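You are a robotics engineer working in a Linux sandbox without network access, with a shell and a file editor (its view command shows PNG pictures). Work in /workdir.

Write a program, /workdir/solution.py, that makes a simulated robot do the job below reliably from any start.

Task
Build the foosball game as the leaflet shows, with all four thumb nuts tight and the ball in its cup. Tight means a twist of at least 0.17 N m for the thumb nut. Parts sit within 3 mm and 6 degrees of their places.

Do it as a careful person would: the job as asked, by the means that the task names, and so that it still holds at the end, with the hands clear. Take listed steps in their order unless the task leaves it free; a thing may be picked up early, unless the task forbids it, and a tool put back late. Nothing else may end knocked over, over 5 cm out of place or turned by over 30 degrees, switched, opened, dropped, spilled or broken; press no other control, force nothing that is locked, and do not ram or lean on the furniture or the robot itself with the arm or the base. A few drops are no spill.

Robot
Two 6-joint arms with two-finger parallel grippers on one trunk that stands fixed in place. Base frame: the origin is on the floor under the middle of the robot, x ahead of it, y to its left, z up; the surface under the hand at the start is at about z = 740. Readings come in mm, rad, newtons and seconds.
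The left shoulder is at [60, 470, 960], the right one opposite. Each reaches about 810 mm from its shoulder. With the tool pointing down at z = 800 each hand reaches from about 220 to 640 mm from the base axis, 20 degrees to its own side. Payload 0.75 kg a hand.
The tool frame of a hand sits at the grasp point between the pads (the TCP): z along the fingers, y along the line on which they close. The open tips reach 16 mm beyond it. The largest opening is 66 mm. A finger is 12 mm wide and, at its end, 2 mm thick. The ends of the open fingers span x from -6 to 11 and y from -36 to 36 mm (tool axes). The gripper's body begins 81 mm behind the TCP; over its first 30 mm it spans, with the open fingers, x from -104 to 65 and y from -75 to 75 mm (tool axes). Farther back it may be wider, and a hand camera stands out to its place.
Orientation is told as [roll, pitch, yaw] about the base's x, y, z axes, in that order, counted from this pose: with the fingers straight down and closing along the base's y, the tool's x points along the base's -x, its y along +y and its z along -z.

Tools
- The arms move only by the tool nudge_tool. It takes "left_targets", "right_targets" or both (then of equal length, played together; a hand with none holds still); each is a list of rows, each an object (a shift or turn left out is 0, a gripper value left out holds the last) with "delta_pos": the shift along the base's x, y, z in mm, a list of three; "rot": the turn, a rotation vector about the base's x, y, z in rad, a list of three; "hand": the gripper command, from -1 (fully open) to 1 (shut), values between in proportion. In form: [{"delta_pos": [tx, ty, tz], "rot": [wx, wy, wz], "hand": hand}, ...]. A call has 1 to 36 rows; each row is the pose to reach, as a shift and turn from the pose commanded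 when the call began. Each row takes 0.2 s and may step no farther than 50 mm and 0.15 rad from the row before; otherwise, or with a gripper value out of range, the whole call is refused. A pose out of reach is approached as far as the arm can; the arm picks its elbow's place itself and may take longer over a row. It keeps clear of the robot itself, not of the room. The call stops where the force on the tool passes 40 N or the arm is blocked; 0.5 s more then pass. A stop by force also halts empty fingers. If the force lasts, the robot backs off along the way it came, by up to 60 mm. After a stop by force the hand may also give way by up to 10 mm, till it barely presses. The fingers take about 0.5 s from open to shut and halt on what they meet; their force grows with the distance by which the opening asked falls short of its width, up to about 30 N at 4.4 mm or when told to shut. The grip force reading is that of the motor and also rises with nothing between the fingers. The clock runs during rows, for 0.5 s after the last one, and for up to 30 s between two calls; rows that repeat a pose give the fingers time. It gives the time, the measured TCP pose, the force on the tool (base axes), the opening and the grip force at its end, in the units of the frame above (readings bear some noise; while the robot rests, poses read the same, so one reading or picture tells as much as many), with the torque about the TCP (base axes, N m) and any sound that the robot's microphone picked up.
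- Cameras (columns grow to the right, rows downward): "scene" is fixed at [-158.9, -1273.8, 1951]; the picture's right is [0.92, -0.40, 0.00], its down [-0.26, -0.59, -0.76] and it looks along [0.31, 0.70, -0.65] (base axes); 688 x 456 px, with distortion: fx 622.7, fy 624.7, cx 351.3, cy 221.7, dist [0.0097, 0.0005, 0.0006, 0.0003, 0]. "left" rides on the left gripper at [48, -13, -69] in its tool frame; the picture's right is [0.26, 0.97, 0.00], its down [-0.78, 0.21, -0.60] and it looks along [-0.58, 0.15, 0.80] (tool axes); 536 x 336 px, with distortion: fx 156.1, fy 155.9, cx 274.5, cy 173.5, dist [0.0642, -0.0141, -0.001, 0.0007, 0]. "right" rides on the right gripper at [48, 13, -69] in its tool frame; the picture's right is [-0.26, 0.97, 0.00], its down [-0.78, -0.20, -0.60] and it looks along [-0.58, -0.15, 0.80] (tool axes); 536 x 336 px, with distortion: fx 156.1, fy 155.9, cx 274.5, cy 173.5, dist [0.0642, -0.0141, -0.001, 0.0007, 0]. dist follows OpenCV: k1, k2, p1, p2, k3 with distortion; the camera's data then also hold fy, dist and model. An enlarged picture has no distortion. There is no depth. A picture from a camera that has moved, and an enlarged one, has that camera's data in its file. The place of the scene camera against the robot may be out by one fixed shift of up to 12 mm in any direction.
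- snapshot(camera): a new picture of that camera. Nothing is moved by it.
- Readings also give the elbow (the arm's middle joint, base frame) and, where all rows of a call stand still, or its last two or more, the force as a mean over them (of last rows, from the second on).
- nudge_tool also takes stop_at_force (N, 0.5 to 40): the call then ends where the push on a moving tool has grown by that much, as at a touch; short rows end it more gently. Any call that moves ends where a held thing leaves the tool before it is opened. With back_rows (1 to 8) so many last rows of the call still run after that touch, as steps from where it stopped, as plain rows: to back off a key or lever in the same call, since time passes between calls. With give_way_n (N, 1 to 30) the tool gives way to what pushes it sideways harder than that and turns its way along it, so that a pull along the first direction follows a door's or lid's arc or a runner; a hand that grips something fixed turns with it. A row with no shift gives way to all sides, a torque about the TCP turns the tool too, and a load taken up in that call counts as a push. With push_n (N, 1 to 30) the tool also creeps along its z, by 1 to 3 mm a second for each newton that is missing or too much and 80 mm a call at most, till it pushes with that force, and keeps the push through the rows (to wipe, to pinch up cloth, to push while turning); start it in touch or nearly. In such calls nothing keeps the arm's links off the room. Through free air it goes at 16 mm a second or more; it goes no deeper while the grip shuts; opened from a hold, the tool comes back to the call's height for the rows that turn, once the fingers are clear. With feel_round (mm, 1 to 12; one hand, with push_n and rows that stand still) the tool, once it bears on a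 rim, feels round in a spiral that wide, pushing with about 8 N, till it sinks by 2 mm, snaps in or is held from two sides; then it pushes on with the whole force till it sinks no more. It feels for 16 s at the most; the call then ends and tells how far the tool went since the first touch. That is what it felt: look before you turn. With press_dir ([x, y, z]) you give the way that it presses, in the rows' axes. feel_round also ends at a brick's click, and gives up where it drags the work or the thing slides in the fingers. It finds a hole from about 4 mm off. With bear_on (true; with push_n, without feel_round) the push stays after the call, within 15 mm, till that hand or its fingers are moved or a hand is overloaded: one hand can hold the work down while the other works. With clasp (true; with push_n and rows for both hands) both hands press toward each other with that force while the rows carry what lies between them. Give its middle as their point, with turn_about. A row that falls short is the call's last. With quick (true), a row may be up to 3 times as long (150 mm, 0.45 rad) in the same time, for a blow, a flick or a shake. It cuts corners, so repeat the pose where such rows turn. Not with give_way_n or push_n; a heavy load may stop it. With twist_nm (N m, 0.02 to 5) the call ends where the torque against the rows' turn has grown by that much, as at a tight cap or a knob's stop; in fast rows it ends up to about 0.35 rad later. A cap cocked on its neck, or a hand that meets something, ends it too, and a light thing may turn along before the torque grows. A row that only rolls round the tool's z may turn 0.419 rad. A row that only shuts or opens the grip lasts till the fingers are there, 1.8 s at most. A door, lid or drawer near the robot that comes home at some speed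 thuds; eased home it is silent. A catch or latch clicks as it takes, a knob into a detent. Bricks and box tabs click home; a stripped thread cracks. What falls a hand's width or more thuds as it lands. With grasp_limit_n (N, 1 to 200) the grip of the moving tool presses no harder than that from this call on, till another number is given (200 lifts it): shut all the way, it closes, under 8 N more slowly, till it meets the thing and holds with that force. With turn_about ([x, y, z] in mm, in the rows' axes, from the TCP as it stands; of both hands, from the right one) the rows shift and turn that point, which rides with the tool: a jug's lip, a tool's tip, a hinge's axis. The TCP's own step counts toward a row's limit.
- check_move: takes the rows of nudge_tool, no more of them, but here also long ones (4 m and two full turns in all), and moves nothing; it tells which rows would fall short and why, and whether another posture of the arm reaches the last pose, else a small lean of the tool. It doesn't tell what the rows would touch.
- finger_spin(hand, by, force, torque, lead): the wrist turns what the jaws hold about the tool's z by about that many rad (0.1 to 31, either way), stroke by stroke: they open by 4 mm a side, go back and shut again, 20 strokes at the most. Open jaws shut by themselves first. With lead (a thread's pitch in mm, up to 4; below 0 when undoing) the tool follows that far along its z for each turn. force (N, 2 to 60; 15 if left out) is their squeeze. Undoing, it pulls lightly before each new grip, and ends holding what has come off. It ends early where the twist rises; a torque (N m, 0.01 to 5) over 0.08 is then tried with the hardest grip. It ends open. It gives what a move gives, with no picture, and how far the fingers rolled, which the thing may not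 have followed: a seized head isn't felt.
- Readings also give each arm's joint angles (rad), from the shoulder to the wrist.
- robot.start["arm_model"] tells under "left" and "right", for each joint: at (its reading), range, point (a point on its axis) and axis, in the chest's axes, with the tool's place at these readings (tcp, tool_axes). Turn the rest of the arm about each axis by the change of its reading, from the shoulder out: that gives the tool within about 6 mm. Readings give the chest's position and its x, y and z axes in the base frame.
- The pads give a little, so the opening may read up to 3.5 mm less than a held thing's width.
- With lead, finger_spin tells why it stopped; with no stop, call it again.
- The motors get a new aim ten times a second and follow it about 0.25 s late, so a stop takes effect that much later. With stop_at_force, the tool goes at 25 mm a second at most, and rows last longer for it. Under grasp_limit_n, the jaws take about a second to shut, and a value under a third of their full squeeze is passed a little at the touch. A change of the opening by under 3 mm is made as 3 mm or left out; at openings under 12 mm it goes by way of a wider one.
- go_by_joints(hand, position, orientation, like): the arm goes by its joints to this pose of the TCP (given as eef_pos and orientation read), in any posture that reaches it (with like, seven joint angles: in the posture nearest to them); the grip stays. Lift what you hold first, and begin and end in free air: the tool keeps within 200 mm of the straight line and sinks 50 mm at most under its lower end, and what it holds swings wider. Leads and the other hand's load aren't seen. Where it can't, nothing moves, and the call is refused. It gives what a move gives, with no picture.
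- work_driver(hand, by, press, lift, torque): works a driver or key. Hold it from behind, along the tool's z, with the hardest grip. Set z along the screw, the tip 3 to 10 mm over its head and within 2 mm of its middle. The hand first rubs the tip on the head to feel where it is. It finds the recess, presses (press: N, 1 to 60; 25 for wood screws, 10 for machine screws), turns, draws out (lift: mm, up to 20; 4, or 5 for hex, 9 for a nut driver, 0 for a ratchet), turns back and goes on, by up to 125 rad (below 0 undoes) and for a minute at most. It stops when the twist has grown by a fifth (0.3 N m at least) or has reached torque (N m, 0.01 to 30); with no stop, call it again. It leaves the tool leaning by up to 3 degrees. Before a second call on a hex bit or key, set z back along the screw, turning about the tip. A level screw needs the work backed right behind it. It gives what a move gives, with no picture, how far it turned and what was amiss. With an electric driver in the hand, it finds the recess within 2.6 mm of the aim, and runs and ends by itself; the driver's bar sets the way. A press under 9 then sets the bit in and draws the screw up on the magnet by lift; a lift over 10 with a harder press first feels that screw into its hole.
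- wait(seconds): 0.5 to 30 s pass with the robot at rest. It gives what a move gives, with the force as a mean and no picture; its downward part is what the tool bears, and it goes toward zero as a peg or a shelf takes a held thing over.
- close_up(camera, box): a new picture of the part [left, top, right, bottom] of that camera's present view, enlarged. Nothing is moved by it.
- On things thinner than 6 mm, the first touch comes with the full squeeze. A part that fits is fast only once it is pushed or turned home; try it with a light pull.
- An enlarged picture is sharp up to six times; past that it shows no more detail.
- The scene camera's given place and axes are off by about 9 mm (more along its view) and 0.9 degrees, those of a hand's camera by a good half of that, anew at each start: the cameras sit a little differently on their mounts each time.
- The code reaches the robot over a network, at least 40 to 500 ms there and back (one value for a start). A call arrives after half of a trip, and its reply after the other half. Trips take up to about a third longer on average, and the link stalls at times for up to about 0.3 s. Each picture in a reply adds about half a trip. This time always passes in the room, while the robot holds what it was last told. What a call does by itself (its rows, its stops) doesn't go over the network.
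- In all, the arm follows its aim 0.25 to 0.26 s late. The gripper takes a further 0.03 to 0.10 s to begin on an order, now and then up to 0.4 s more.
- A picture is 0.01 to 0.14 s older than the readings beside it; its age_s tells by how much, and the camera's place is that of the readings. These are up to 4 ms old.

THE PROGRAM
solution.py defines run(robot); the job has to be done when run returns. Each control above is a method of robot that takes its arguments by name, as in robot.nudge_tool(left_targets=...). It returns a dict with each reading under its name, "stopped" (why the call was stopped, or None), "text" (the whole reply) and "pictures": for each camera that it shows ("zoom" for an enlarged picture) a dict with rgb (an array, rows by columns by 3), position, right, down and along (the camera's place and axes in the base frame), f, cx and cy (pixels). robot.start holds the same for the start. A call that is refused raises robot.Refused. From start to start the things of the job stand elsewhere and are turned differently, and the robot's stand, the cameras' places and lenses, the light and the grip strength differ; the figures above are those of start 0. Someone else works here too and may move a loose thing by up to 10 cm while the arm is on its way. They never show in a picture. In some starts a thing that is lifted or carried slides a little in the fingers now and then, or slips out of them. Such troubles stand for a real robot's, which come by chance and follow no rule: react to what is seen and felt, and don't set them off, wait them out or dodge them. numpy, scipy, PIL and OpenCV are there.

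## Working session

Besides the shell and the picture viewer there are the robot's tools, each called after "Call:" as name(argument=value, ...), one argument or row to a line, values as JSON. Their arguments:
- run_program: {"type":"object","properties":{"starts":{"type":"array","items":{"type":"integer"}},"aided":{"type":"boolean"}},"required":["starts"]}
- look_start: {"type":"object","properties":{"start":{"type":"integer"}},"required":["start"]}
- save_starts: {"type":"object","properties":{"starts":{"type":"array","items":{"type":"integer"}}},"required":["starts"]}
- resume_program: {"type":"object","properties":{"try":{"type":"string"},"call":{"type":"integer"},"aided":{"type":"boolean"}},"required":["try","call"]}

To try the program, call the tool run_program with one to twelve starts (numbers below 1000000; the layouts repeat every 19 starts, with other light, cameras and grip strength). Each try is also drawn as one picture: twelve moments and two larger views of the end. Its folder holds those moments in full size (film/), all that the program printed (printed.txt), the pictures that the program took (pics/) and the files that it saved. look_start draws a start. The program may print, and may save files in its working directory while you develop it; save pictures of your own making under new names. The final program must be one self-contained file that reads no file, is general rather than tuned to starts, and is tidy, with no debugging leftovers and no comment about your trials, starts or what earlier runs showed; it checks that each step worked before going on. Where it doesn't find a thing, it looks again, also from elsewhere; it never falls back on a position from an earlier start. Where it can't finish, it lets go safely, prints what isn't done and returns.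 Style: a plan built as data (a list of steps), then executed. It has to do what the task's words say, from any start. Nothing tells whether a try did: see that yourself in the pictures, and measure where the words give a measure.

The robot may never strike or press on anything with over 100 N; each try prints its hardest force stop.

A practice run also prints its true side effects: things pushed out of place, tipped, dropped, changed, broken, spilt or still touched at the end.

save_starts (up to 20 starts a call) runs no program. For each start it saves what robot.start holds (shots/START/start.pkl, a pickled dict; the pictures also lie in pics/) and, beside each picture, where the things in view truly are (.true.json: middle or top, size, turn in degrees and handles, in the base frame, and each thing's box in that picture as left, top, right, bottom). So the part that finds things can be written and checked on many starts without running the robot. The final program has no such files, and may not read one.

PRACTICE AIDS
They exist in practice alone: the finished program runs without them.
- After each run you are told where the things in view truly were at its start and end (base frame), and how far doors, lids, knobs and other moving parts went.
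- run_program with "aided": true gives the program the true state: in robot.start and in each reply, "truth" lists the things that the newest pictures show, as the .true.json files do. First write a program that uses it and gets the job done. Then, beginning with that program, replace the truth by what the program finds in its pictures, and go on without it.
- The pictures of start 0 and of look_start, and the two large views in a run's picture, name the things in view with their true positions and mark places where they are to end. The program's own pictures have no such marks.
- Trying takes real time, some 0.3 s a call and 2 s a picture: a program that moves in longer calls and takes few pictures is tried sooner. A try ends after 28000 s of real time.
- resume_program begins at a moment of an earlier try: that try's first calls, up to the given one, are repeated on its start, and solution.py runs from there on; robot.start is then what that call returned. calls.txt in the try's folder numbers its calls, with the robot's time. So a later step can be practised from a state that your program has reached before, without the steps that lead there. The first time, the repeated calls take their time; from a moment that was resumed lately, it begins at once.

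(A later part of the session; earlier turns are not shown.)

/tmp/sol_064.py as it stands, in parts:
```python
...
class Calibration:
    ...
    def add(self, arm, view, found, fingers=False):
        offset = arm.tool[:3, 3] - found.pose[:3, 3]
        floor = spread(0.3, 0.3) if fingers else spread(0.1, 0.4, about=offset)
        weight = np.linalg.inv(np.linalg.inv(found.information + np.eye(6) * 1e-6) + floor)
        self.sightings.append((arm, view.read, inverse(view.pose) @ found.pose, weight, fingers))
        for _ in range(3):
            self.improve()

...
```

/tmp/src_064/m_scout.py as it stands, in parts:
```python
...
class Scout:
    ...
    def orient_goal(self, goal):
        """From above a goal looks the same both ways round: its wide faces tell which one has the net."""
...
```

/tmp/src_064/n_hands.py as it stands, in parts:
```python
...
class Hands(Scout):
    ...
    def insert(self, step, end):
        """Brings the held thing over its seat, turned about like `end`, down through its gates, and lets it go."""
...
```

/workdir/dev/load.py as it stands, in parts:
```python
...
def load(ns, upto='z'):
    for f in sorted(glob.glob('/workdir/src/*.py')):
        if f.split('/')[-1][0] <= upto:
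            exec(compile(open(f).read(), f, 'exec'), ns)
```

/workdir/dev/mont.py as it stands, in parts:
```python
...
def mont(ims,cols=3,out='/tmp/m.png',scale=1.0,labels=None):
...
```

```bash
cd /workdir
python3 - <<'E'
import json,glob
for k in (10,13,7,5):
    seen=set()
    for cam in('scene','left','right'):
        for t in json.load(open(f'/workdir/shots/{k}/pics/000_{cam}.true.json'))['things']:
            if t['name']=='goal' and tuple(t['centre']) not in seen:
                seen.add(tuple(t['centre'])); print(k,{a:b for a,b in t.items() if a!='box'})
E
grep -n -A22 "def goal_shape" src/c_parts.py; ls runs/065_start124/pics | wc -l; ls runs/065_start137/pics | tail -5
```

```text
10 {'name': 'goal', 'centre': [469.0, -397.0, 773.0], 'size': [32.0, 54.0, 50.0], 'yaw': 164.0, 'tilt': 0, 'foot_top_z': [748.0, 798.0]}
10 {'name': 'goal', 'centre': [478.0, -456.0, 773.0], 'size': [32.0, 54.0, 50.0], 'yaw': -90.0, 'tilt': 0, 'foot_top_z': [748.0, 798.0]}
13 {'name': 'goal', 'centre': [454.0, -375.0, 773.0], 'size': [32.0, 54.0, 50.0], 'yaw': -93.0, 'tilt': 0, 'foot_top_z': [748.0, 798.0]}
13 {'name': 'goal', 'centre': [460.0, -434.0, 773.0], 'size': [32.0, 54.0, 50.0], 'yaw': 2.0, 'tilt': 0, 'foot_top_z': [748.0, 798.0]}
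7 {'name': 'goal', 'centre': [378.0, -340.0, 773.0], 'size': [32.0, 54.0, 50.0], 'yaw': -90.0, 'tilt': 0, 'foot_top_z': [748.0, 798.0]}
7 {'name': 'goal', 'centre': [378.0, -406.0, 773.0], 'size': [32.0, 54.0, 50.0], 'yaw': -90.0, 'tilt': 0, 'foot_top_z': [748.0, 798.0]}
5 {'name': 'goal', 'centre': [475.0, -229.0, 773.0], 'size': [32.0, 54.0, 50.0], 'yaw': -91.0, 'tilt': 0, 'foot_top_z': [748.0, 798.0]}
5 {'name': 'goal', 'centre': [473.0, -295.0, 773.0], 'size': [32.0, 54.0, 50.0], 'yaw': -91.0, 'tilt': 0, 'foot_top_z': [748.0, 798.0]}
44:def goal_shape():
45-    """Open toward -x."""
46-    solids = [box("white", (-16, 16), (-27, 27), heights, 0.6) for heights in ((0, 3), (47, 50))]
47-    solids.append(box("net", (14, 15.5), (-24, 24), (3, 47)))
48-    for s in SIDES:
49-        solids.append(box("net", (-13, 13), (s * 25, s * 26.5), (3, 47)))
50-        solids += [box("white", (t * 13, t * 16), (s * 24, s * 27), (1, 49), 0.6) for t in SIDES]
51-    return Shape(solids)
52-
53-
54-def nut_shape():
55-    return Shape([cylinder("black", EZ * 4.8, EZ * 16, 12.2, 0.2), cylinder("brass", EZ * 0, EZ * 4.8, 7.7, 0.2),
56-                  cylinder("hole", EZ * -0.05, EZ * 16.05, 3.25)])
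57-
58-
59-def bar_shape(colour):
60-    """Along x."""
61-    solids = [box(colour, (-54, 54), (-8, 8), (0, 10.8), 0.8), cylinder("steel", (-33, 0, 19.5), (33, 0, 19.5), 1.2)]
62-    for s in SIDES:
63-        solids += [box(colour, (s * 30.8, s * 34.8), (-2.6, 2.6), (10, 25), 0.6),
64-                   cylinder("bore", (s * 43, 0, -0.05), (s * 43, 0, 10.85), 3.0)]
65-    solids += [cylinder("white", (x - 3.9, 0, 19.5), (x + 3.9, 0, 19.5), 5, 3.8) for x in range(-18, 19, 9)]
66-    return Shape(solids)
982
963_zoom.png
988_zoom.json
988_zoom.png
989_zoom.json
989_zoom.png
```

View /workdir/runs/065_start137/film.png

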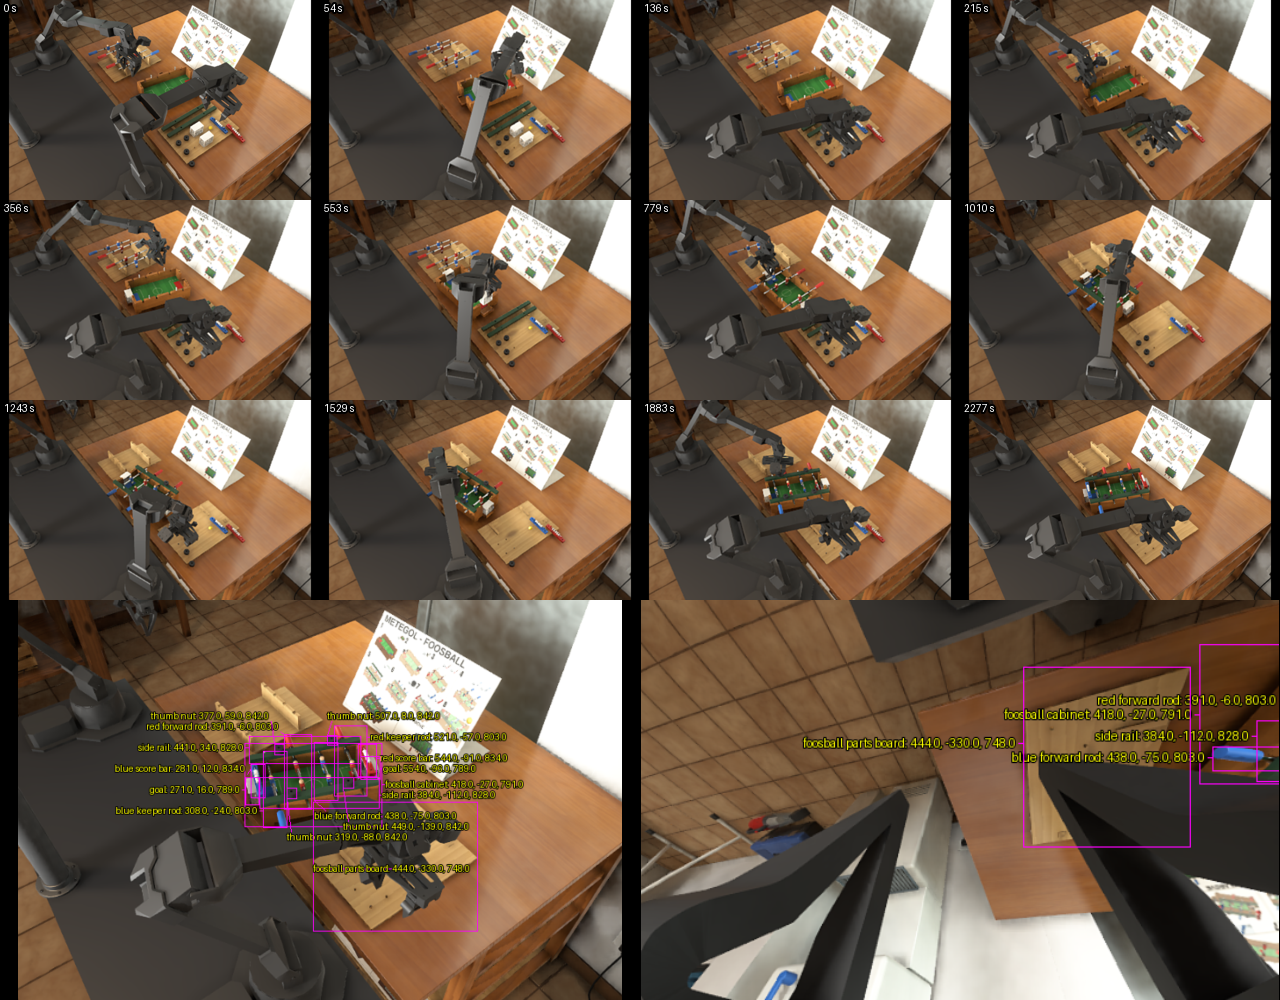

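```bash
cd /workdir; for r in runs/064_start*; do echo "== $r"; grep -E " mesh " $r/log.txt | cut -c1-110; done; cat dev/show.py
```

```text
== runs/064_start107
c262 t471 #56 mesh side=-1 mesh=0.006 at=(535.1,-183.0,749.4|-90 t3)
c264 t477 #58 mesh side=1 mesh=0.016 at=(535.8,-185.3,747.3|-90 t0)
c330 t584 #81 mesh side=-1 mesh=0.005 at=(533.3,-247.8,749.2|-89 t3)
c332 t590 #83 mesh side=1 mesh=0.020 at=(536.1,-250.6,748.2|-90 t0)
c362 t649 #89 mesh side=-1 mesh=0.006 at=(390.1,-35.4,741.2|90 t1)
c365 t659 #91 mesh side=1 mesh=0.032 at=(389.2,-33.1,743.0|89 t1)
== runs/064_start108
c123 t255 #39 mesh side=-1 mesh=0.007 at=(454.1,-373.2,748.6|-93 t0)
c125 t261 #41 mesh side=1 mesh=0.003 at=(452.4,-369.7,750.3|-91 t5)
c205 t396 #65 mesh side=-1 mesh=0.031 at=(461.4,-432.2,748.9|-178 t0)
c208 t406 #67 mesh side=1 mesh=0.006 at=(461.8,-431.8,748.9|-178 t4)
== runs/064_start109
c124 t250 #39 mesh side=-1 mesh=0.010 at=(433.3,-352.8,748.2|-90 t1)
c126 t256 #41 mesh side=1 mesh=0.017 at=(434.3,-353.2,748.4|-90 t1)
c324 t571 #87 mesh side=-1 mesh=0.009 at=(433.7,-287.2,748.3|-90 t1)
c326 t577 #89 mesh side=1 mesh=0.025 at=(433.7,-288.0,748.3|-90 t1)
== runs/064_start110
c119 t268 #35 mesh side=-1 mesh=0.005 at=(425.0,-306.9,748.8|-90 t3)
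c121 t274 #37 mesh side=1 mesh=0.012 at=(425.9,-306.1,749.5|-90 t0)
c181 t392 #60 mesh side=-1 mesh=0.012 at=(426.1,-240.3,749.4|90 t1)
c183 t399 #62 mesh side=1 mesh=0.005 at=(424.9,-241.6,749.0|90 t3)
== runs/064_start111
c149 t291 #43 mesh side=-1 mesh=0.005 at=(522.1,-290.5,746.3|-177 t15)
c151 t297 #45 mesh side=1 mesh=0.051 at=(521.1,-288.6,746.8|-177 t14)
c179 t338 #51 mesh side=-1 mesh=0.007 at=(380.0,-52.1,739.2|-180 t0)
c181 t344 #53 mesh side=1 mesh=0.032 at=(379.1,-50.2,740.0|-180 t0)
c221 t435 #63 mesh side=-1 mesh=0.006 at=(367.1,-78.4,740.4|-179 t0)
c223 t442 #65 mesh side=1 mesh=0.034 at=(365.8,-78.4,739.0|-179 t0)
c380 t668 #128 mesh side=-1 mesh=0.005 at=(448.1,327.8,766.7|86 t8)
c382 t674 #130 mesh side=1 mesh=0.052 at=(449.1,328.6,768.5|86 t13)
c440 t770 #156 mesh side=-1 mesh=0.005 at=(542.4,-186.3,749.2|-96 t4)
c443 t782 #158 mesh side=1 mesh=0.012 at=(545.2,-186.6,747.7|-95 t1)
== runs/064_start112
c117 t251 #36 mesh side=-1 mesh=0.007 at=(518.7,-233.8,748.1|-93 t1)
c119 t257 #38 mesh side=1 mesh=0.017 at=(518.3,-234.5,748.7|-93 t1)
c193 t413 #64 mesh side=-1 mesh=0.007 at=(341.3,45.4,767.7|-177 t10)
c195 t421 #66 mesh side=1 mesh=0.048 at=(341.1,47.0,768.0|-176 t14)
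c413 t816 #113 mesh side=-1 mesh=0.005 at=(516.7,-299.4,748.6|-93 t1)
c415 t822 #115 mesh side=1 mesh=0.011 at=(515.5,-300.4,748.4|-93 t0)
c444 t878 #121 mesh side=1 mesh=0.034 at=(417.7,8.5,768.8|178 t3)
c661 t1254 #191 mesh side=-1 mesh=0.005 at=(612.6,261.8,742.8|90 t1)
c663 t1262 #193 mesh side=1 mesh=0.014 at=(612.9,263.2,742.1|90 t1)
c787 t1475 #231 mesh side=-1 mesh=0.043 at=(431.4,238.3,768.0|-92 t15)
c789 t1482 #233 mesh side=1 mesh=0.006 at=(430.0,237.7,766.2|-93 t10)
== runs/064_start113
c229 t460 #57 mesh side=-1 mesh=0.005 at=(481.9,-330.3,747.4|-86 t0)
c231 t466 #59 mesh side=1 mesh=0.016 at=(482.8,-331.8,747.8|-85 t0)
c259 t512 #65 mesh side=-1 mesh=0.006 at=(339.3,13.4,769.8|178 t1)
c261 t517 #67 mesh side=1 mesh=0.010 at=(334.0,13.1,774.2|179 t1)
c318 t620 #92 mesh side=-1 mesh=0.006 at=(487.2,-396.0,747.2|-86 t0)
c320 t626 #94 mesh side=1 mesh=0.015 at=(488.3,-397.6,747.6|-85 t1)
== runs/064_start114
c159 t334 #39 mesh side=-1 mesh=0.021 at=(375.7,-406.7,747.8|90 t1)
c161 t340 #41 mesh side=1 mesh=0.007 at=(374.6,-406.9,748.1|90 t1)
c221 t448 #65 mesh side=-1 mesh=0.023 at=(375.9,-341.3,749.0|90 t3)
c223 t454 #67 mesh side=1 mesh=0.007 at=(375.0,-341.6,747.4|90 t1)
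== runs/064_start115
c142 t256 #40 mesh side=-1 mesh=0.007 at=(425.7,-290.6,748.3|-90 t3)
c144 t261 #42 mesh side=1 mesh=0.016 at=(425.8,-289.3,749.2|-90 t1)
c326 t530 #81 mesh side=-1 mesh=0.007 at=(425.4,-354.9,748.3|-90 t1)
c328 t536 #83 mesh side=1 mesh=0.013 at=(426.0,-355.4,748.5|-90 t1)
== runs/064_start116
c131 t226 #39 mesh side=-1 mesh=0.006 at=(377.7,-269.8,748.1|-97 t3)
c133 t232 #41 mesh side=1 mesh=0.017 at=(378.6,-269.5,748.2|-97 t0)
c200 t333 #70 mesh side=-1 mesh=0.011 at=(372.0,-335.4,748.1|83 t0)
c202 t339 #72 mesh side=1 mesh=0.006 at=(370.6,-333.2,747.3|83 t0)
== runs/064_start117
c124 t228 #40 mesh side=-1 mesh=0.008 at=(312.2,-337.9,750.0|-10 t3)
c126 t235 #42 mesh side=1 mesh=0.022 at=(314.2,-341.1,748.6|-10 t0)
c332 t540 #84 mesh side=-1 mesh=0.007 at=(437.7,-455.8,744.5|73 t20)
c334 t546 #86 mesh side=1 mesh=0.025 at=(438.4,-452.5,745.1|72 t19)
== runs/064_start129
c117 t249 #37 mesh side=-1 mesh=0.007 at=(426.2,-307.9,748.8|-91 t3)
c119 t255 #39 mesh side=1 mesh=0.020 at=(426.2,-307.5,748.5|-90 t1)
c177 t368 #63 mesh side=-1 mesh=0.005 at=(426.1,-242.7,748.7|-90 t3)
c179 t374 #65 mesh side=1 mesh=0.012 at=(426.0,-241.6,749.0|-90 t0)
"""show.py RUN ids [scale]: draws recorded fits"""
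import sys,glob; sys.path.insert(0,'/workdir/dev')
from harness import *
globals().update({k:v for k,v in F.__dict__.items() if not k.startswith('__')})
exec(open('/workdir/dev/draw.py').read())
def folder(run): return '/workdir/runs/'+run
def get(run,i):
    d=folder(run); r=undump(f'{d}/rec/i/{i}.pkl'); vs=[]
    for x in r['views']:
        A=x['pose'][:3,:3]; v=View(dict(rgb=cv2.imread(f"{d}/rec/{x['file']}")[...,::-1].copy(),f=x['f'],cx=x['centre'][0],cy=x['centre'][1],right=A[:,0],down=A[:,1],along=A[:,2],position=x['pose'][:3,3]))
        v.fingers,v.tint=x['fingers'],x['tint']; vs.append(v)
    r['views']=vs; return r
if __name__=='__main__':
    ims=[];labels=[]
    for a in sys.argv[2].split(','):
        run=sys.argv[1]
        if ':' in a: run,a=a.split(':')
        only=a.endswith('n'); plain=a.endswith('p'); a=a.rstrip('np')
        for i in range(int(a.split('-')[0]),int(a.split('-')[-1])+1):
            r=get(run,i)
            for v in r['views'][:1 if only else 9]:
                ims.append(draw(v,[] if plain else r['bodies'])); labels.append('%d %s '%(i,r['tag'])+' '.join(fmt(x) for x in r['info'].values()))
    sc=float(sys.argv[3]) if len(sys.argv)>3 else 0.75
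    mont(ims,cols=max(1,min(len(ims),int(1650/536/sc))),scale=sc,labels=labels)
```

```bash
cd /workdir; sed -n '/^c11[0-9] /,/^c130 /p' runs/064_start108/log.txt | cut -c1-130 | head -20; python3 dev/show.py 064_start108 39p,41p,41,064_start113:65p,064_start113:67p,064_start113:67 0.9
```

```text
c110 t231 hauled miss=[ 0.01 -0.08 -0.19  1.27 -0.12 -0.33] strain=[-0.73 -0.11  0.12 -0.16 -0.05  0.1 ] opening=5.00
c111 t232 hauled miss=[ 0.07 -0.15 -0.43  1.5  -0.82 -0.64] strain=[-0.67 -0.15  0.15 -0.12 -0.03  0.05] opening=5.00
c111 t232 pull pin=7 shift=[ -0. -30.   0.] gone=[  1.5  -30.82  -0.64] opening=5.00 to=(395.8,-37.7,740.0|-177 t0)
c112 t232 #33 cabinet share=0.81 count=116.36 at=(395.2,-37.0,740.8|-177 t0)
c112 t232 series total=28.24 series=[]
c117 t242 #34 cabinet share=0.91 count=315.32 at=(395.1,-37.5,739.3|-176 t0)
c121 t249 #35 kept kind=goal quality=0.92 at=(453.2,-373.7,750.1|-92 t0)
c121 t249 #36 kept kind=thumb nut quality=0.87 at=(392.8,-373.3,746.9|6 t1)
c121 t249 #37 thumb nut share=0.82 count=136.80 weakest=0.80 at=(392.8,-373.3,746.9|6 t1)
c123 t255 #38 goal share=0.79 count=180.30 weakest=0.80 at=(454.1,-373.2,748.6|-93 t0)
c123 t255 #39 mesh side=-1 mesh=0.007 at=(454.1,-373.2,748.6|-93 t0)
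c125 t261 #40 goal share=0.80 count=116.80 weakest=0.80 at=(452.4,-369.7,750.3|-91 t5)
c125 t261 #41 mesh side=1 mesh=0.003 at=(452.4,-369.7,750.3|-91 t5)
c125 t261 leg arm=right cost=0.56 last=True start=(453.5,-361.3,802.7|-91 t4) end=(230.7,-48.0,816.5|4 t9)
c130 t271 #42 goal share=0.87 count=267.00 weakest=0.84 at=(455.1,-370.3,748.8|88 t4)
```

View /tmp/m.png

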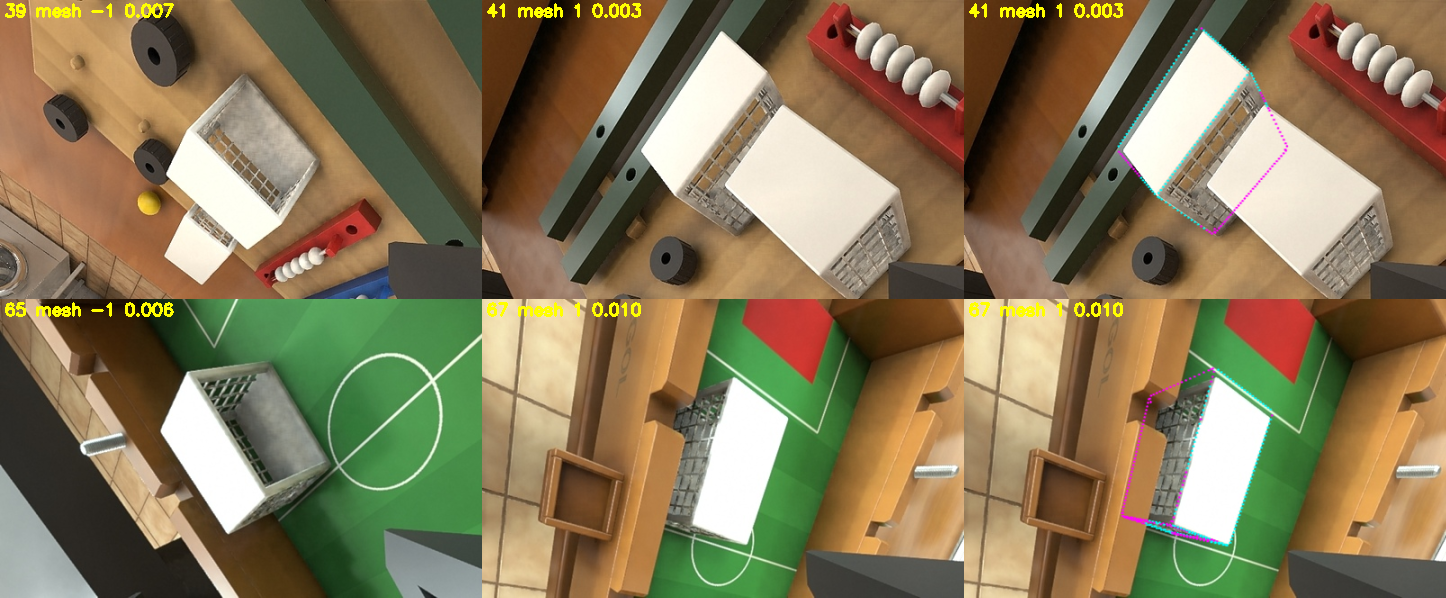

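```bash
cd /workdir
cat dev/mont.py; cat > dev/pics.py <<'E'
"""pics.py RUN n,n,... [scale]: montage of a run's own pictures"""
import sys,glob,cv2,os; sys.path.insert(0,'/workdir/dev')
exec(open('/workdir/dev/mont.py').read().split("if __name__")[0])
def files(run): return sorted(glob.glob(f'/workdir/runs/{run}/pics/*.png'),key=lambda f:int(os.path.basename(f).split('_')[0]))
if __name__=='__main__':
    out=[]
    for a in sys.argv[2].split(','):
        run=sys.argv[1]
        if ':' in a: run,a=a.split(':')
        fs=files(run); ns=[int(os.path.basename(f).split('_')[0]) for f in fs]
        if a[0]=='L': out+=fs[-int(a[1:].split('/')[0])::int((a+'/1').split('/')[1])]
        else:
            r,s=(a+'/1').split('/')[:2]; lo,hi=int(r.split('-')[0]),int(r.split('-')[-1]); out+=[f for f,n in zip(fs,ns) if lo<=n<=hi][::int(s)]
    sc=float(sys.argv[3]) if len(sys.argv)>3 else 0.6
    mont([cv2.imread(f) for f in out],cols=max(1,min(len(out),int(1650/536/sc))),scale=sc,labels=[os.path.basename(f)[:-4] for f in out])
E
cat runs/065_start119/printed.txt | head -3; python3 - <<'E'
import glob,json,os,numpy as np
fs=sorted(glob.glob('/workdir/runs/065_start119/pics/*.json'),key=lambda f:int(os.path.basename(f).split('_')[0]))
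print(json.load(open(fs[20])).keys())
calls={int(l.split()[0]):l.split()[1] for l in open('/workdir/runs/065_start119/calls.txt') if l[0].isdigit()}
last=None;row=[]
for f in fs:
    n=int(os.path.basename(f).split('_')[0]); j=json.load(open(f)); p=np.round(j['position']).astype(int)
    if 100<n<620 and (last is None or np.abs(p-last).max()>25): row.append(f"{n}@{calls.get(n)}:{p[0]},{p[1]},{p[2]}"); last=p
print(' | '.join(row))
E
```

```text
import numpy as np, cv2
def mont(ims,cols=3,out='/tmp/m.png',scale=1.0,labels=None):
    ims=[cv2.resize(i,None,fx=scale,fy=scale,interpolation=cv2.INTER_AREA if scale<1 else cv2.INTER_CUBIC) if scale!=1 else i for i in ims]
    H=max(i.shape[0] for i in ims);W=max(i.shape[1] for i in ims)
    M=np.zeros((H*((len(ims)+cols-1)//cols),W*cols,3),np.uint8)
    for k,i in enumerate(ims):
        y,x=k//cols*H,k%cols*W
        M[y:y+i.shape[0],x:x+i.shape[1]]=i
        cv2.putText(M,str(labels[k] if labels is not None else k),(x+4,y+16),0,0.55,(255,255,0),2)
    cv2.imwrite(out,M[...,::-1])
def plot(series,W=900,H=170,line=True):
    """series: list of (x,y)"""
    im=np.full((H,W,3),255,np.uint8); X=np.concatenate([s[0] for s in series]); Y=np.concatenate([s[1] for s in series])
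    fx=lambda x:(45+(np.asarray(x)-X.min())/(np.ptp(X)+1e-9)*(W-55)).astype(int); fy=lambda y:(H-8-(np.asarray(y)-Y.min())/(np.ptp(Y)+1e-9)*(H-16)).astype(int)
    cv2.line(im,(0,int(fy(0))),(W,int(fy(0))),(190,190,190)); cv2.line(im,(int(fx(0)),0),(int(fx(0)),H),(190,190,190))
    for k,(x,y) in enumerate(series):
        c=[(0,0,200),(220,0,0),(0,150,0),(200,120,0)][k%4]; p=np.c_[fx(x),fy(y)]
        if line and k==0: cv2.polylines(im,[p.astype(np.int32)],False,c)
        for u in p: cv2.circle(im,tuple(map(int,u)),2,c,-1)
    cv2.putText(im,'%.2f'%Y.max(),(0,30),0,.4,(0,0,0)); cv2.putText(im,'%.2f'%Y.min(),(0,H-4),0,.4,(0,0,0)); cv2.putText(im,'x %.2f..%.2f'%(X.min(),X.max()),(W-130,H-4),0,.4,(0,0,0)); cv2.rectangle(im,(0,0),(W-1,H-1),(0,0,0))
    return im
goal at the red end: the left hand is held up
goal at the red end: the goal does not sit in the fingers as it should
goal at the red end: the left arm was stopped: stopped in row 33 (left hand): the held thing left the tool; the commanded pose is now the measured one
dict_keys(['position', 'right', 'down', 'along', 'f', 'cx', 'cy', 'age_s'])
105@231.6:402,-20,902 | 112@244.0:445,135,963 | 124@266.2:418,150,917 | 130@279.6:386,150,915 | 135@294.8:353,149,915 | 144@305.6:320,147,916 | 150@320.5:376,176,1061 | 154@325.2:473,-294,964 | 156@325.9:517,-284,967 | 158@327.9:472,-169,894 | 160@330.3:475,-422,906 | 163@335.4:455,-283,926 | 165@339.8:485,-283,921 | 179@359.4:335,59,969 | 189@391.7:331,59,937 | 199@413.0:336,59,895 | 209@427.9:332,60,929 | 214@435.2:227,160,956 | 218@441.9:374,175,1062 | 221@448.9:478,-225,964 | 223@456.3:521,-213,968 | 225@468.0:472,-102,895 | 228@470.8:475,-356,909 | 230@472.8:495,-271,918 | 232@476.0:462,-270,911 | 244@492.9:348,-88,882 | 253@510.2:309,-74,957 | 255@510.9:298,-30,960 | 257@515.8:186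,-66,894 | 260@519.4:443,-92,893 | 263@525.9:360,-66,922 | 265@526.7:330,-63,916 | 278@545.1:615,116,980 | 288@556.0:621,110,952 | 334@643.1:378,274,895 | 346@664.2:376,177,1065 | 349@669.0:335,130,967 | 358@685.3:347,129,917 | 370@715.0:624,157,960 | 383@729.2:618,169,916 | 388@737.3:336,108,964 | 398@753.4:317,101,918 | 403@757.9:405,129,1078 | 405@760.4:372,264,969 | 407@763.4:371,220,975 | 410@767.2:511,238,897 | 412@769.6:239,189,893 | 414@770.3:324,210,915 | 416@775.6:356,216,909 | 419@780.0:328,211,897 | 421@782.5:360,215,894 | 424@786.2:326,220,914 | 426@788.1:358,226,908 | 438@802.6:610,117,963 | 446@812.5:607,121,936 | 456@823.1:608,119,892 | 539@991.5:405,130,1076 | 541@994.7:551,246,961 | 545@1004.1:578,3,960 | 549@1008.8:405,131,1077 | 552@1019.1:558,155,983 | 554@1054.0:550,198,984 | 556@1058.9:539,151,973 | 559@1062.1:545,69,936 | 561@1065.8:573,81,934 | 564@1069.4:547,78,934 | 566@1070.9:577,89,933 | 583@1095.0:405,128,1077 | 585@1100.0:319,194,1143 | 588@1109.8:226,374,1106 | 591@1116.8:348,423,1168 | 593@1124.8:348,540,1167 | 596@1135.3:338,-58,1144 | 599@1138.1:264,-270,1104 | 603@1143.3:294,-327,1142 | 605@1146.1:274,-424,1140 | 608@1148.6:449,146,963 | 619@1170.2:437,154,917
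```

View /workdir/runs/065_start119/film.png

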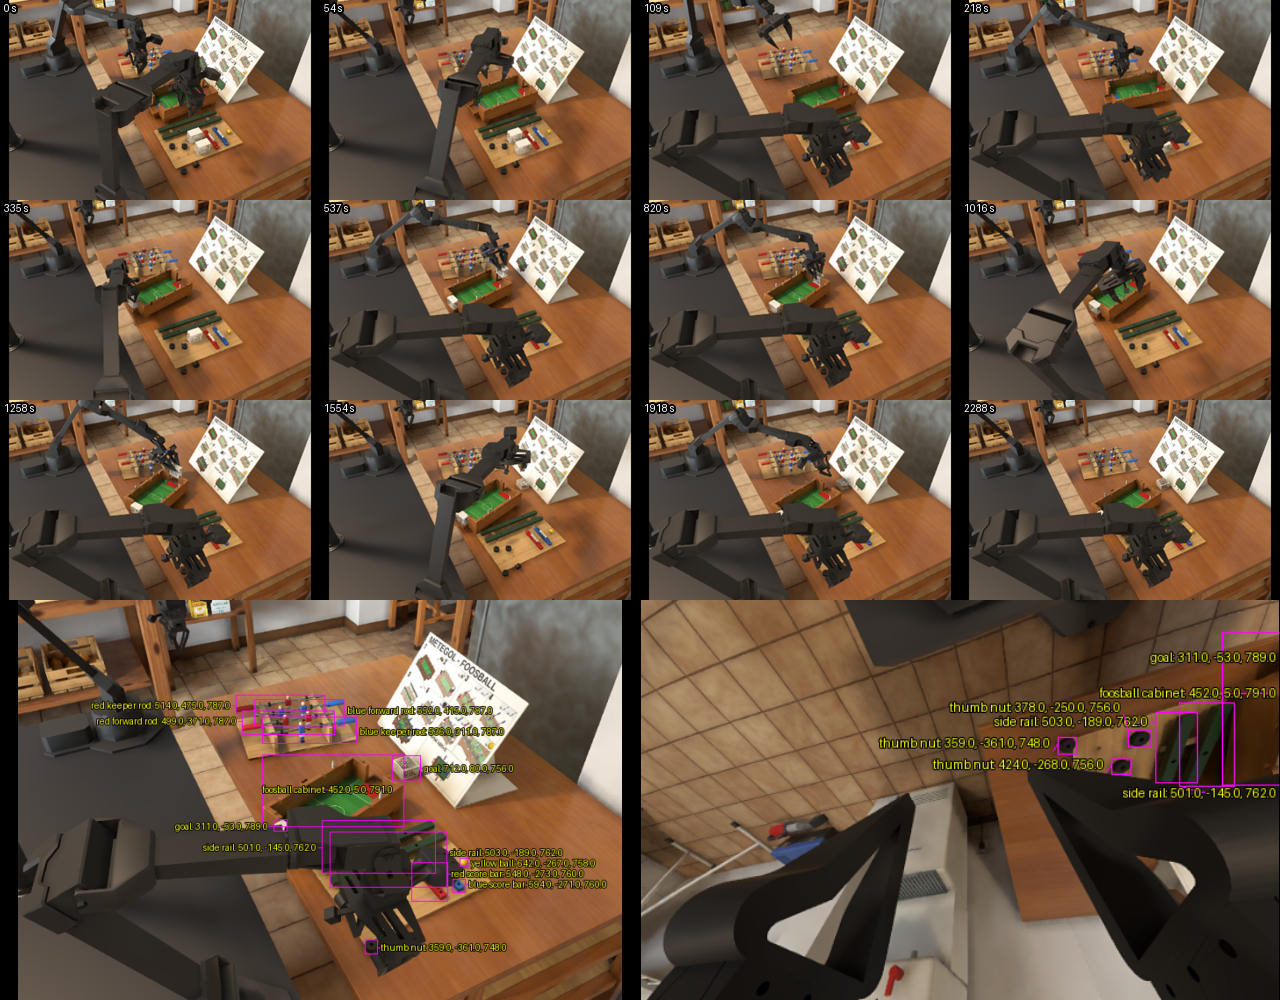

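```bash
cd /workdir; sed -i 's/mont(\[cv2.imread(f) for f in out\]/mont([cv2.imread(f)[...,::-1].copy() for f in out]/' dev/pics.py; ls runs/065_start119/pics/*.png | xargs -n1 basename | cut -d_ -f1 | sort -n | awk '$1>270 && $1<560' | tr '\n' ' '; python3 dev/pics.py 065_start119 278-333/4,370-384/2,438-540/4 0.43
```

```text
275 276 278 279 281 282 288 289 293 294 297 298 303 304 307 308 312 313 316 317 319 320 323 324 326 327 334 335 346 349 350 358 364 370 371 383 388 389 398 403 405 407 410 412 414 416 417 419 421 422 424 426 427 434 435 438 439 441 442 446 447 449 450 456 457 459 460 466 467 469 470 473 474 476 477 480 481 483 484 487 488 490 491 494 495 497 498 502 503 505 506 509 510 512 513 518 519 521 522 526 527 532 533 539 541 542 545 546 549 552 554 556 559 
```

View /tmp/m.png

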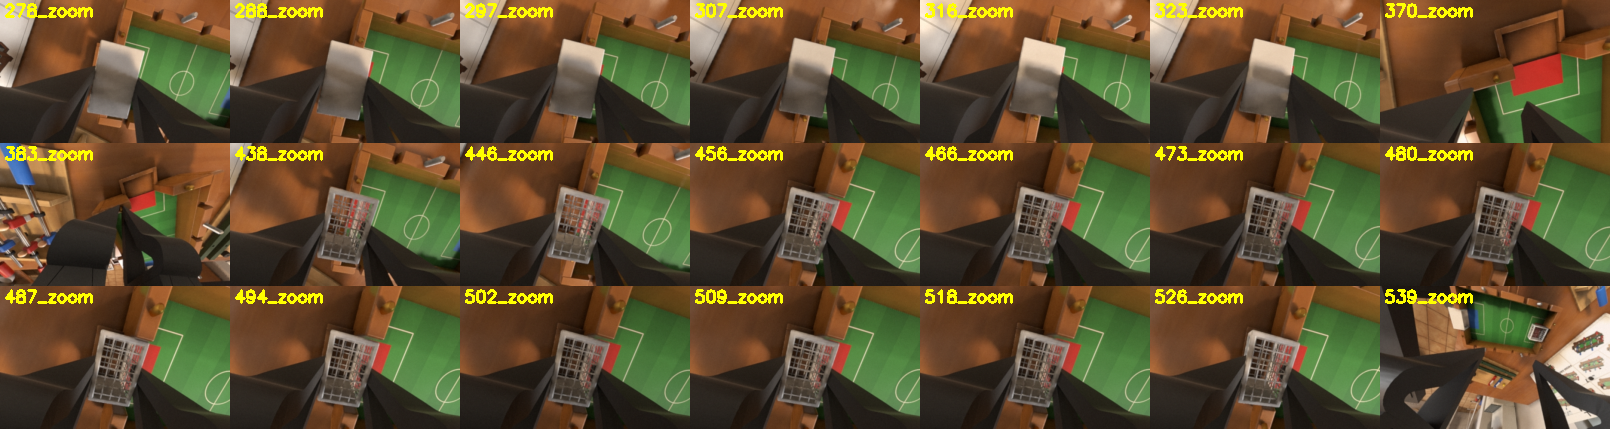

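```bash
cd /workdir; python3 dev/pics.py 065_start119 326,327,334,335,346,403,405,407,410,412,414,416,419,421,424,426,434,532,539,541,545,549,552,556 0.5
```

```text
(no output)
```

View /tmp/m.png

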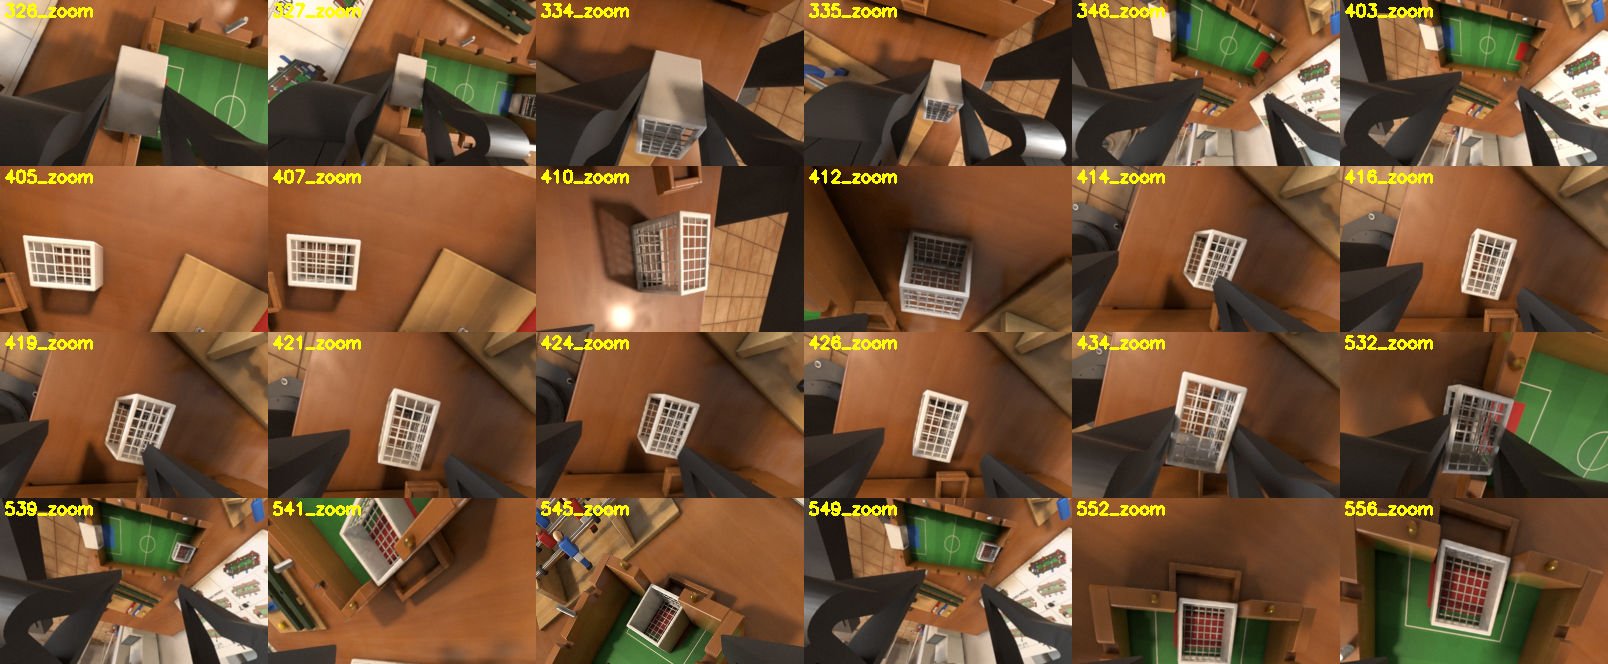

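```bash
cd /workdir; cat src/f_finding.py | sed -n 95,279p
```

```text
        ring = scattered(points[(gap > 0.9 * self.step) & (gap < 1.4 * self.step), :2], 28)
        nearest = np.linalg.norm(ring[:, None] - points[solid, :2], axis=2).argmin(1)
        groups.append((np.c_[ring, points[solid, 2][nearest]], kind.key, -1))
        order = np.argsort(np.hstack([np.linspace(0, 1, len(group[0])) for group in groups]), kind="stable")
        self.points = (np.vstack([group[0] for group in groups]) - self.anchor)[order]
        self.materials, self.signs = (np.hstack([np.full(len(g[0]), g[k]) for g in groups])[order] for k in (1, 2))
        self.reach = np.linalg.norm(self.points[:, :2], axis=1).max()
        same = len(kind.twins) if up[2] ** 2 > 0.99 and (len(kind.twins) > 2 or norm(self.anchor[:2]) < self.step) else 1
        most = 40 * DEG if kind.square else math.pi / same
        self.yaws = np.arange(-most, most, np.clip(1.2 * self.step / self.reach, 1.5 * DEG, 30 * DEG))

    def scores(self, colours, anchors, yaws, most=None):
        x, y, z = self.points[:most].T
        cos, sin = np.cos(yaws)[:, None], np.sin(yaws)[:, None]
        points = anchors[:, None] + np.stack([cos * x - sin * y, sin * x + cos * y, z + 0 * cos], -1)
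        likeness, seen = totals = np.zeros((2,) + points.shape[:2], np.float32)
        for c in colours:
            near = c.view.may_show(anchors, 0.4 * self.reach) & ~(c.hidden(anchors) & (self.reach < 60))
            totals[:, near] += c.at(c.view.project(points[near])[0], self.materials[:most])
        mean, inside = (likeness + 0.04) / (seen + 0.1), self.signs[:most] > 0
        return mean[:, inside].mean(1) - 0.6 * mean[:, ~inside].mean(1)

    def guesses(self, colours, seeds, level, odds):
        """The best scores with their poses, for a thing that rests at this level."""
        anchors = np.vstack([c.view.on_level(pixels, level + self.anchor[2]) for c, pixels in zip(colours, seeds)])
        anchors = anchors[odds(anchors - EZ * self.anchor[2]) > 0]
        anchors = anchors[np.unique(np.rint(anchors[:, :2] / self.step), axis=0, return_index=True)[1]]
        anchors, yaws = np.repeat(anchors, len(self.yaws), 0), np.tile(self.yaws, len(anchors))
        for most, keep in ((10, 4000), (24, 600), (None, 200)):
            scores = np.hstack([self.scores(colours, anchors[k:k + 20000], yaws[k:k + 20000], most)
                                for k in range(0, len(yaws) + 1, 20000)])
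            best = np.argsort(-scores)[:keep]
            scores, anchors, yaws = scores[best], anchors[best], yaws[best]
        return [(score, flat_pose(*anchor, yaw) @ shifted(self.rest, -self.anchor))
                for score, anchor, yaw in zip(scores, anchors, yaws)]


LOW_LEVELS, ALL_LEVELS = (0, 14, 28), (0, 14, 28, 55, 85)
UNSURE = [MATERIAL[name] for name in ("steel", "net", "hole", "bore", "brass", "skin")]


def scattered(points, count):
    """Some of the points, each as far as can be from those before it."""
    chosen, gaps = [0], np.full(len(points), np.inf)
    while len(chosen) < min(count, len(points)):
        gaps = np.minimum(gaps, np.linalg.norm(points - points[chosen[-1]], axis=1))
        chosen.append(gaps.argmax())
    return points[chosen]


@functools.lru_cache(maxsize=None)
def patterns(kind):
    return [Pattern(kind, up) for up in [*kind.rests, *kind.tips]]


def likeness(colours, kind, place, others):
    """How well the colours in and round a thing's outline agree with this pose, up to 1.

    Every patch of the thing counts alike, however small it shows.
    """
    values, cells, spill = [np.zeros(0)], [np.zeros((0, 3))], 0.0
    for c in colours:
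        (xs, ys), stride = c.patch(kind.shape, place, 6000)
        if min(len(xs), len(ys)) < 3:
            continue
        rays = c.view.rays(grid(xs, ys))
        distance, shown, _, owner = cast([(kind.shape, place)] + list(others), c.view.eye, rays)
        value, seen = c.at(grid(xs, ys), np.where(owner == 0, shown, kind.key))
        inside = seen & (owner == 0) & ~np.isin(shown, UNSURE)
        beside = distance_transform_edt((owner != 0).reshape(len(xs), -1)).ravel()
        beside = seen & (beside * stride > 1.5) & (beside < 5) & ((owner < 0) | (shown != kind.key))
        spill += value[beside].sum(dtype=float)
        points = apply(inverse(place), c.view.eye + rays[inside] * distance[inside, None])
        values.append(value[inside])
        cells.append(np.c_[np.rint(points[:, :2] / (kind.shape.reach / 4)), shown[inside] == kind.key])
    values, cell = np.hstack(values), np.unique(np.vstack(cells), axis=0, return_inverse=True)[1].ravel()
    counts = np.bincount(cell)
    weights = np.minimum(counts, 25)
    return float(np.bincount(cell, values) / counts @ weights / (weights.sum() + 5) * len(values) / (len(values) + spill + 1))


def loose_doubt(kind, place, angle, shift, eye):
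    """The doubt about a thing's pose: an angle in degrees, a shift in mm, and twice that toward the eye."""
    middle, halves = apply(place, kind.shape.middle), (kind.shape.high - kind.shape.low) / 2
    angles = np.minimum(angle, 2.5 * shift / np.sqrt(halves @ halves - halves ** 2) / DEG)
    return (spread(angles, shift, place, middle - place[:3, 3])
            + spread(0, (0, 0, 2 * shift), axes=swing(EZ, unit(eye - middle))) + kind.sway(place))


def in_sight(colours, kind, place):
    """The share of a thing that at least one of the views shows."""
    points = apply(place @ inverse(patterns(kind)[0].rest), patterns(kind)[0].points + patterns(kind)[0].anchor)
    return np.any([c.at(c.view.project(points)[0], 0)[1] for c in colours], axis=0).mean()


def uncovered(views, kind, place, known):
    """From 1 down to 0 as the known bodies would hide most of a thing from each of the views."""
    points = apply(place, kind.skin[::len(kind.skin) // 60 + 1])
    shares = [(cast(known, view.eye, unit(points - view.eye))[0] > np.linalg.norm(points - view.eye, axis=1) - 8).mean() for view in views]
    return min(1.0, max(shares) / 0.6)


def supported(kind, place, known, eye):
    """From 1 down to 0 as a thing at this pose would hang in the air or be sunk in the ground."""
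    relief, points = Relief(known), apply(place, kind.skin)
    afloat = min(relief.gap(points, 8), points[:, 2].min() - TABLE - 20)
    sunk = -relief.gap(points, -16)
    return float(np.clip(1.5 - (max(afloat, sunk) - 0.03 * norm(eye - place[:3, 3])) / 10, 0, 1))


def judge(kind, colours, place, doubt, known):
    """Fits a thing to the views: how sure it is that it is there, and its pose."""
    views = [c.view for c in colours]
    found = fit(views, kind.shape, place, doubt, known)
    quality = math.sqrt(found.share * likeness(colours, kind, found.pose, known))
    if known and not kind.square:
        quality *= uncovered(views, kind, found.pose, known)
    return quality * (supported(kind, found.pose, known, views[0].eye) if known else 1.0), found.pose


def within(centre, radius):
    """The odds for a thing that is somewhere within a radius of a point."""
    return lambda points: np.linalg.norm(points[..., :2] - centre[:2], axis=-1) < radius


def find(kind, colours, known, odds, levels=LOW_LEVELS):
    """The best-looking thing of this kind that isn't among the known bodies: its quality and pose.

    `odds` tells for some points how believable it is, from 0 to 1, that the thing rests there.
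    """
    seeds = [c.seeds(kind) for c in colours]
    rests = patterns(kind)[:len(kind.rests) if levels is LOW_LEVELS else None]
    guesses = [(score - 0.03 * (pattern is not rests[0]), place) for pattern in rests for level in ((0,) if kind.square else levels)
               for score, place in pattern.guesses(colours, seeds, TABLE + level, odds)]
    guesses.sort(key=lambda guess: -guess[0])
    tried, best, small = [], (0.0, None), kind.shape.reach < 60
    for score, place in guesses:
        enough = 4 if kind.large else 10 if best[0] > 0.75 else 45
        if len(tried) >= enough or score < max(0.3, guesses[0][0] - 0.3 - 0.2 * (best[0] < 0.6)):
            break
        middle = apply(place, kind.shape.middle)
        there = [p for p in tried if norm(middle - apply(p, kind.shape.middle)) < 20]
        if len(there) > 3 or any(p[2, :3] @ place[2, :3] > 0.8 and (len(kind.twins) > 1 and p[2, 2] > 0.9 or p[:3, 0] @ place[:3, 0] > 0.7)
                                 for p in there):
            continue
        tried.append(place)
        best_placed = sorted(colours, key=lambda c: norm(c.view.eye - middle) + 1e3 * (small * c.hidden(middle) - in_sight([c], kind, place)))[:3]
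        eye = best_placed[0].view.eye
        doubt = (spread((0.4, 0.4, 3), (12, 20, 2), place) if kind.square
                 else loose_doubt(kind, place, 8, 0.7 * patterns(kind)[0].step, eye))
        quality, place = judge(kind, best_placed, place, doubt, known)
        if len(colours) > 1 and quality > 0.4 and in_sight(best_placed[:1], kind, place) > 0.8:
            quality = max(quality, judge(kind, best_placed[:1], place, loose_doubt(kind, place, 2, 2, eye), known)[0])
        quality *= min(1.0, in_sight(colours, kind, place) / (0.4 if kind.square else 0.8))
        quality *= max(odds(apply(place, kind.shape.middle)), 0.65)
        if quality > best[0]:
            best = quality, place
    return best


def find_all(kinds, colours, known, odds, nooks):
    """One thing for each kind of the list, as far as they show; the surest takes its pixels first.

    The last views may be of `nooks`: each of these is also searched alone, and then a doubtful match will do.
    """
    def best(kind):
        groups = [colours] + [[c] for c in colours[len(colours) - nooks:]]
        finds = [find(kind, group, known, odds(kind), ALL_LEVELS if nooks else LOW_LEVELS) for group in groups]
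        return max(finds, key=lambda offer: offer[0])

    kinds, known, things, offers = list(kinds), list(known), [], {}
    while kinds:
        offers = {kind: offers.get(kind) or best(kind) for kind in set(kinds)}
        good = [kind for kind in offers if offers[kind][0] >= (0.5 if nooks else kind.sure)]
        if not good:
            break
        kind = max(good, key=lambda k: offers[k][0])
        things.append(Thing(kind, offers[kind][1]))
        record("found", None, kind=kind, quality=offers[kind][0], pose=offers[kind][1])
        kinds.remove(kind)
        known.append(things[-1].body)
        for c in colours:
            c.claim(*known[-1])
        offers = {other: offer for other, offer in offers.items() if other.key != kind.key}
    return things
```

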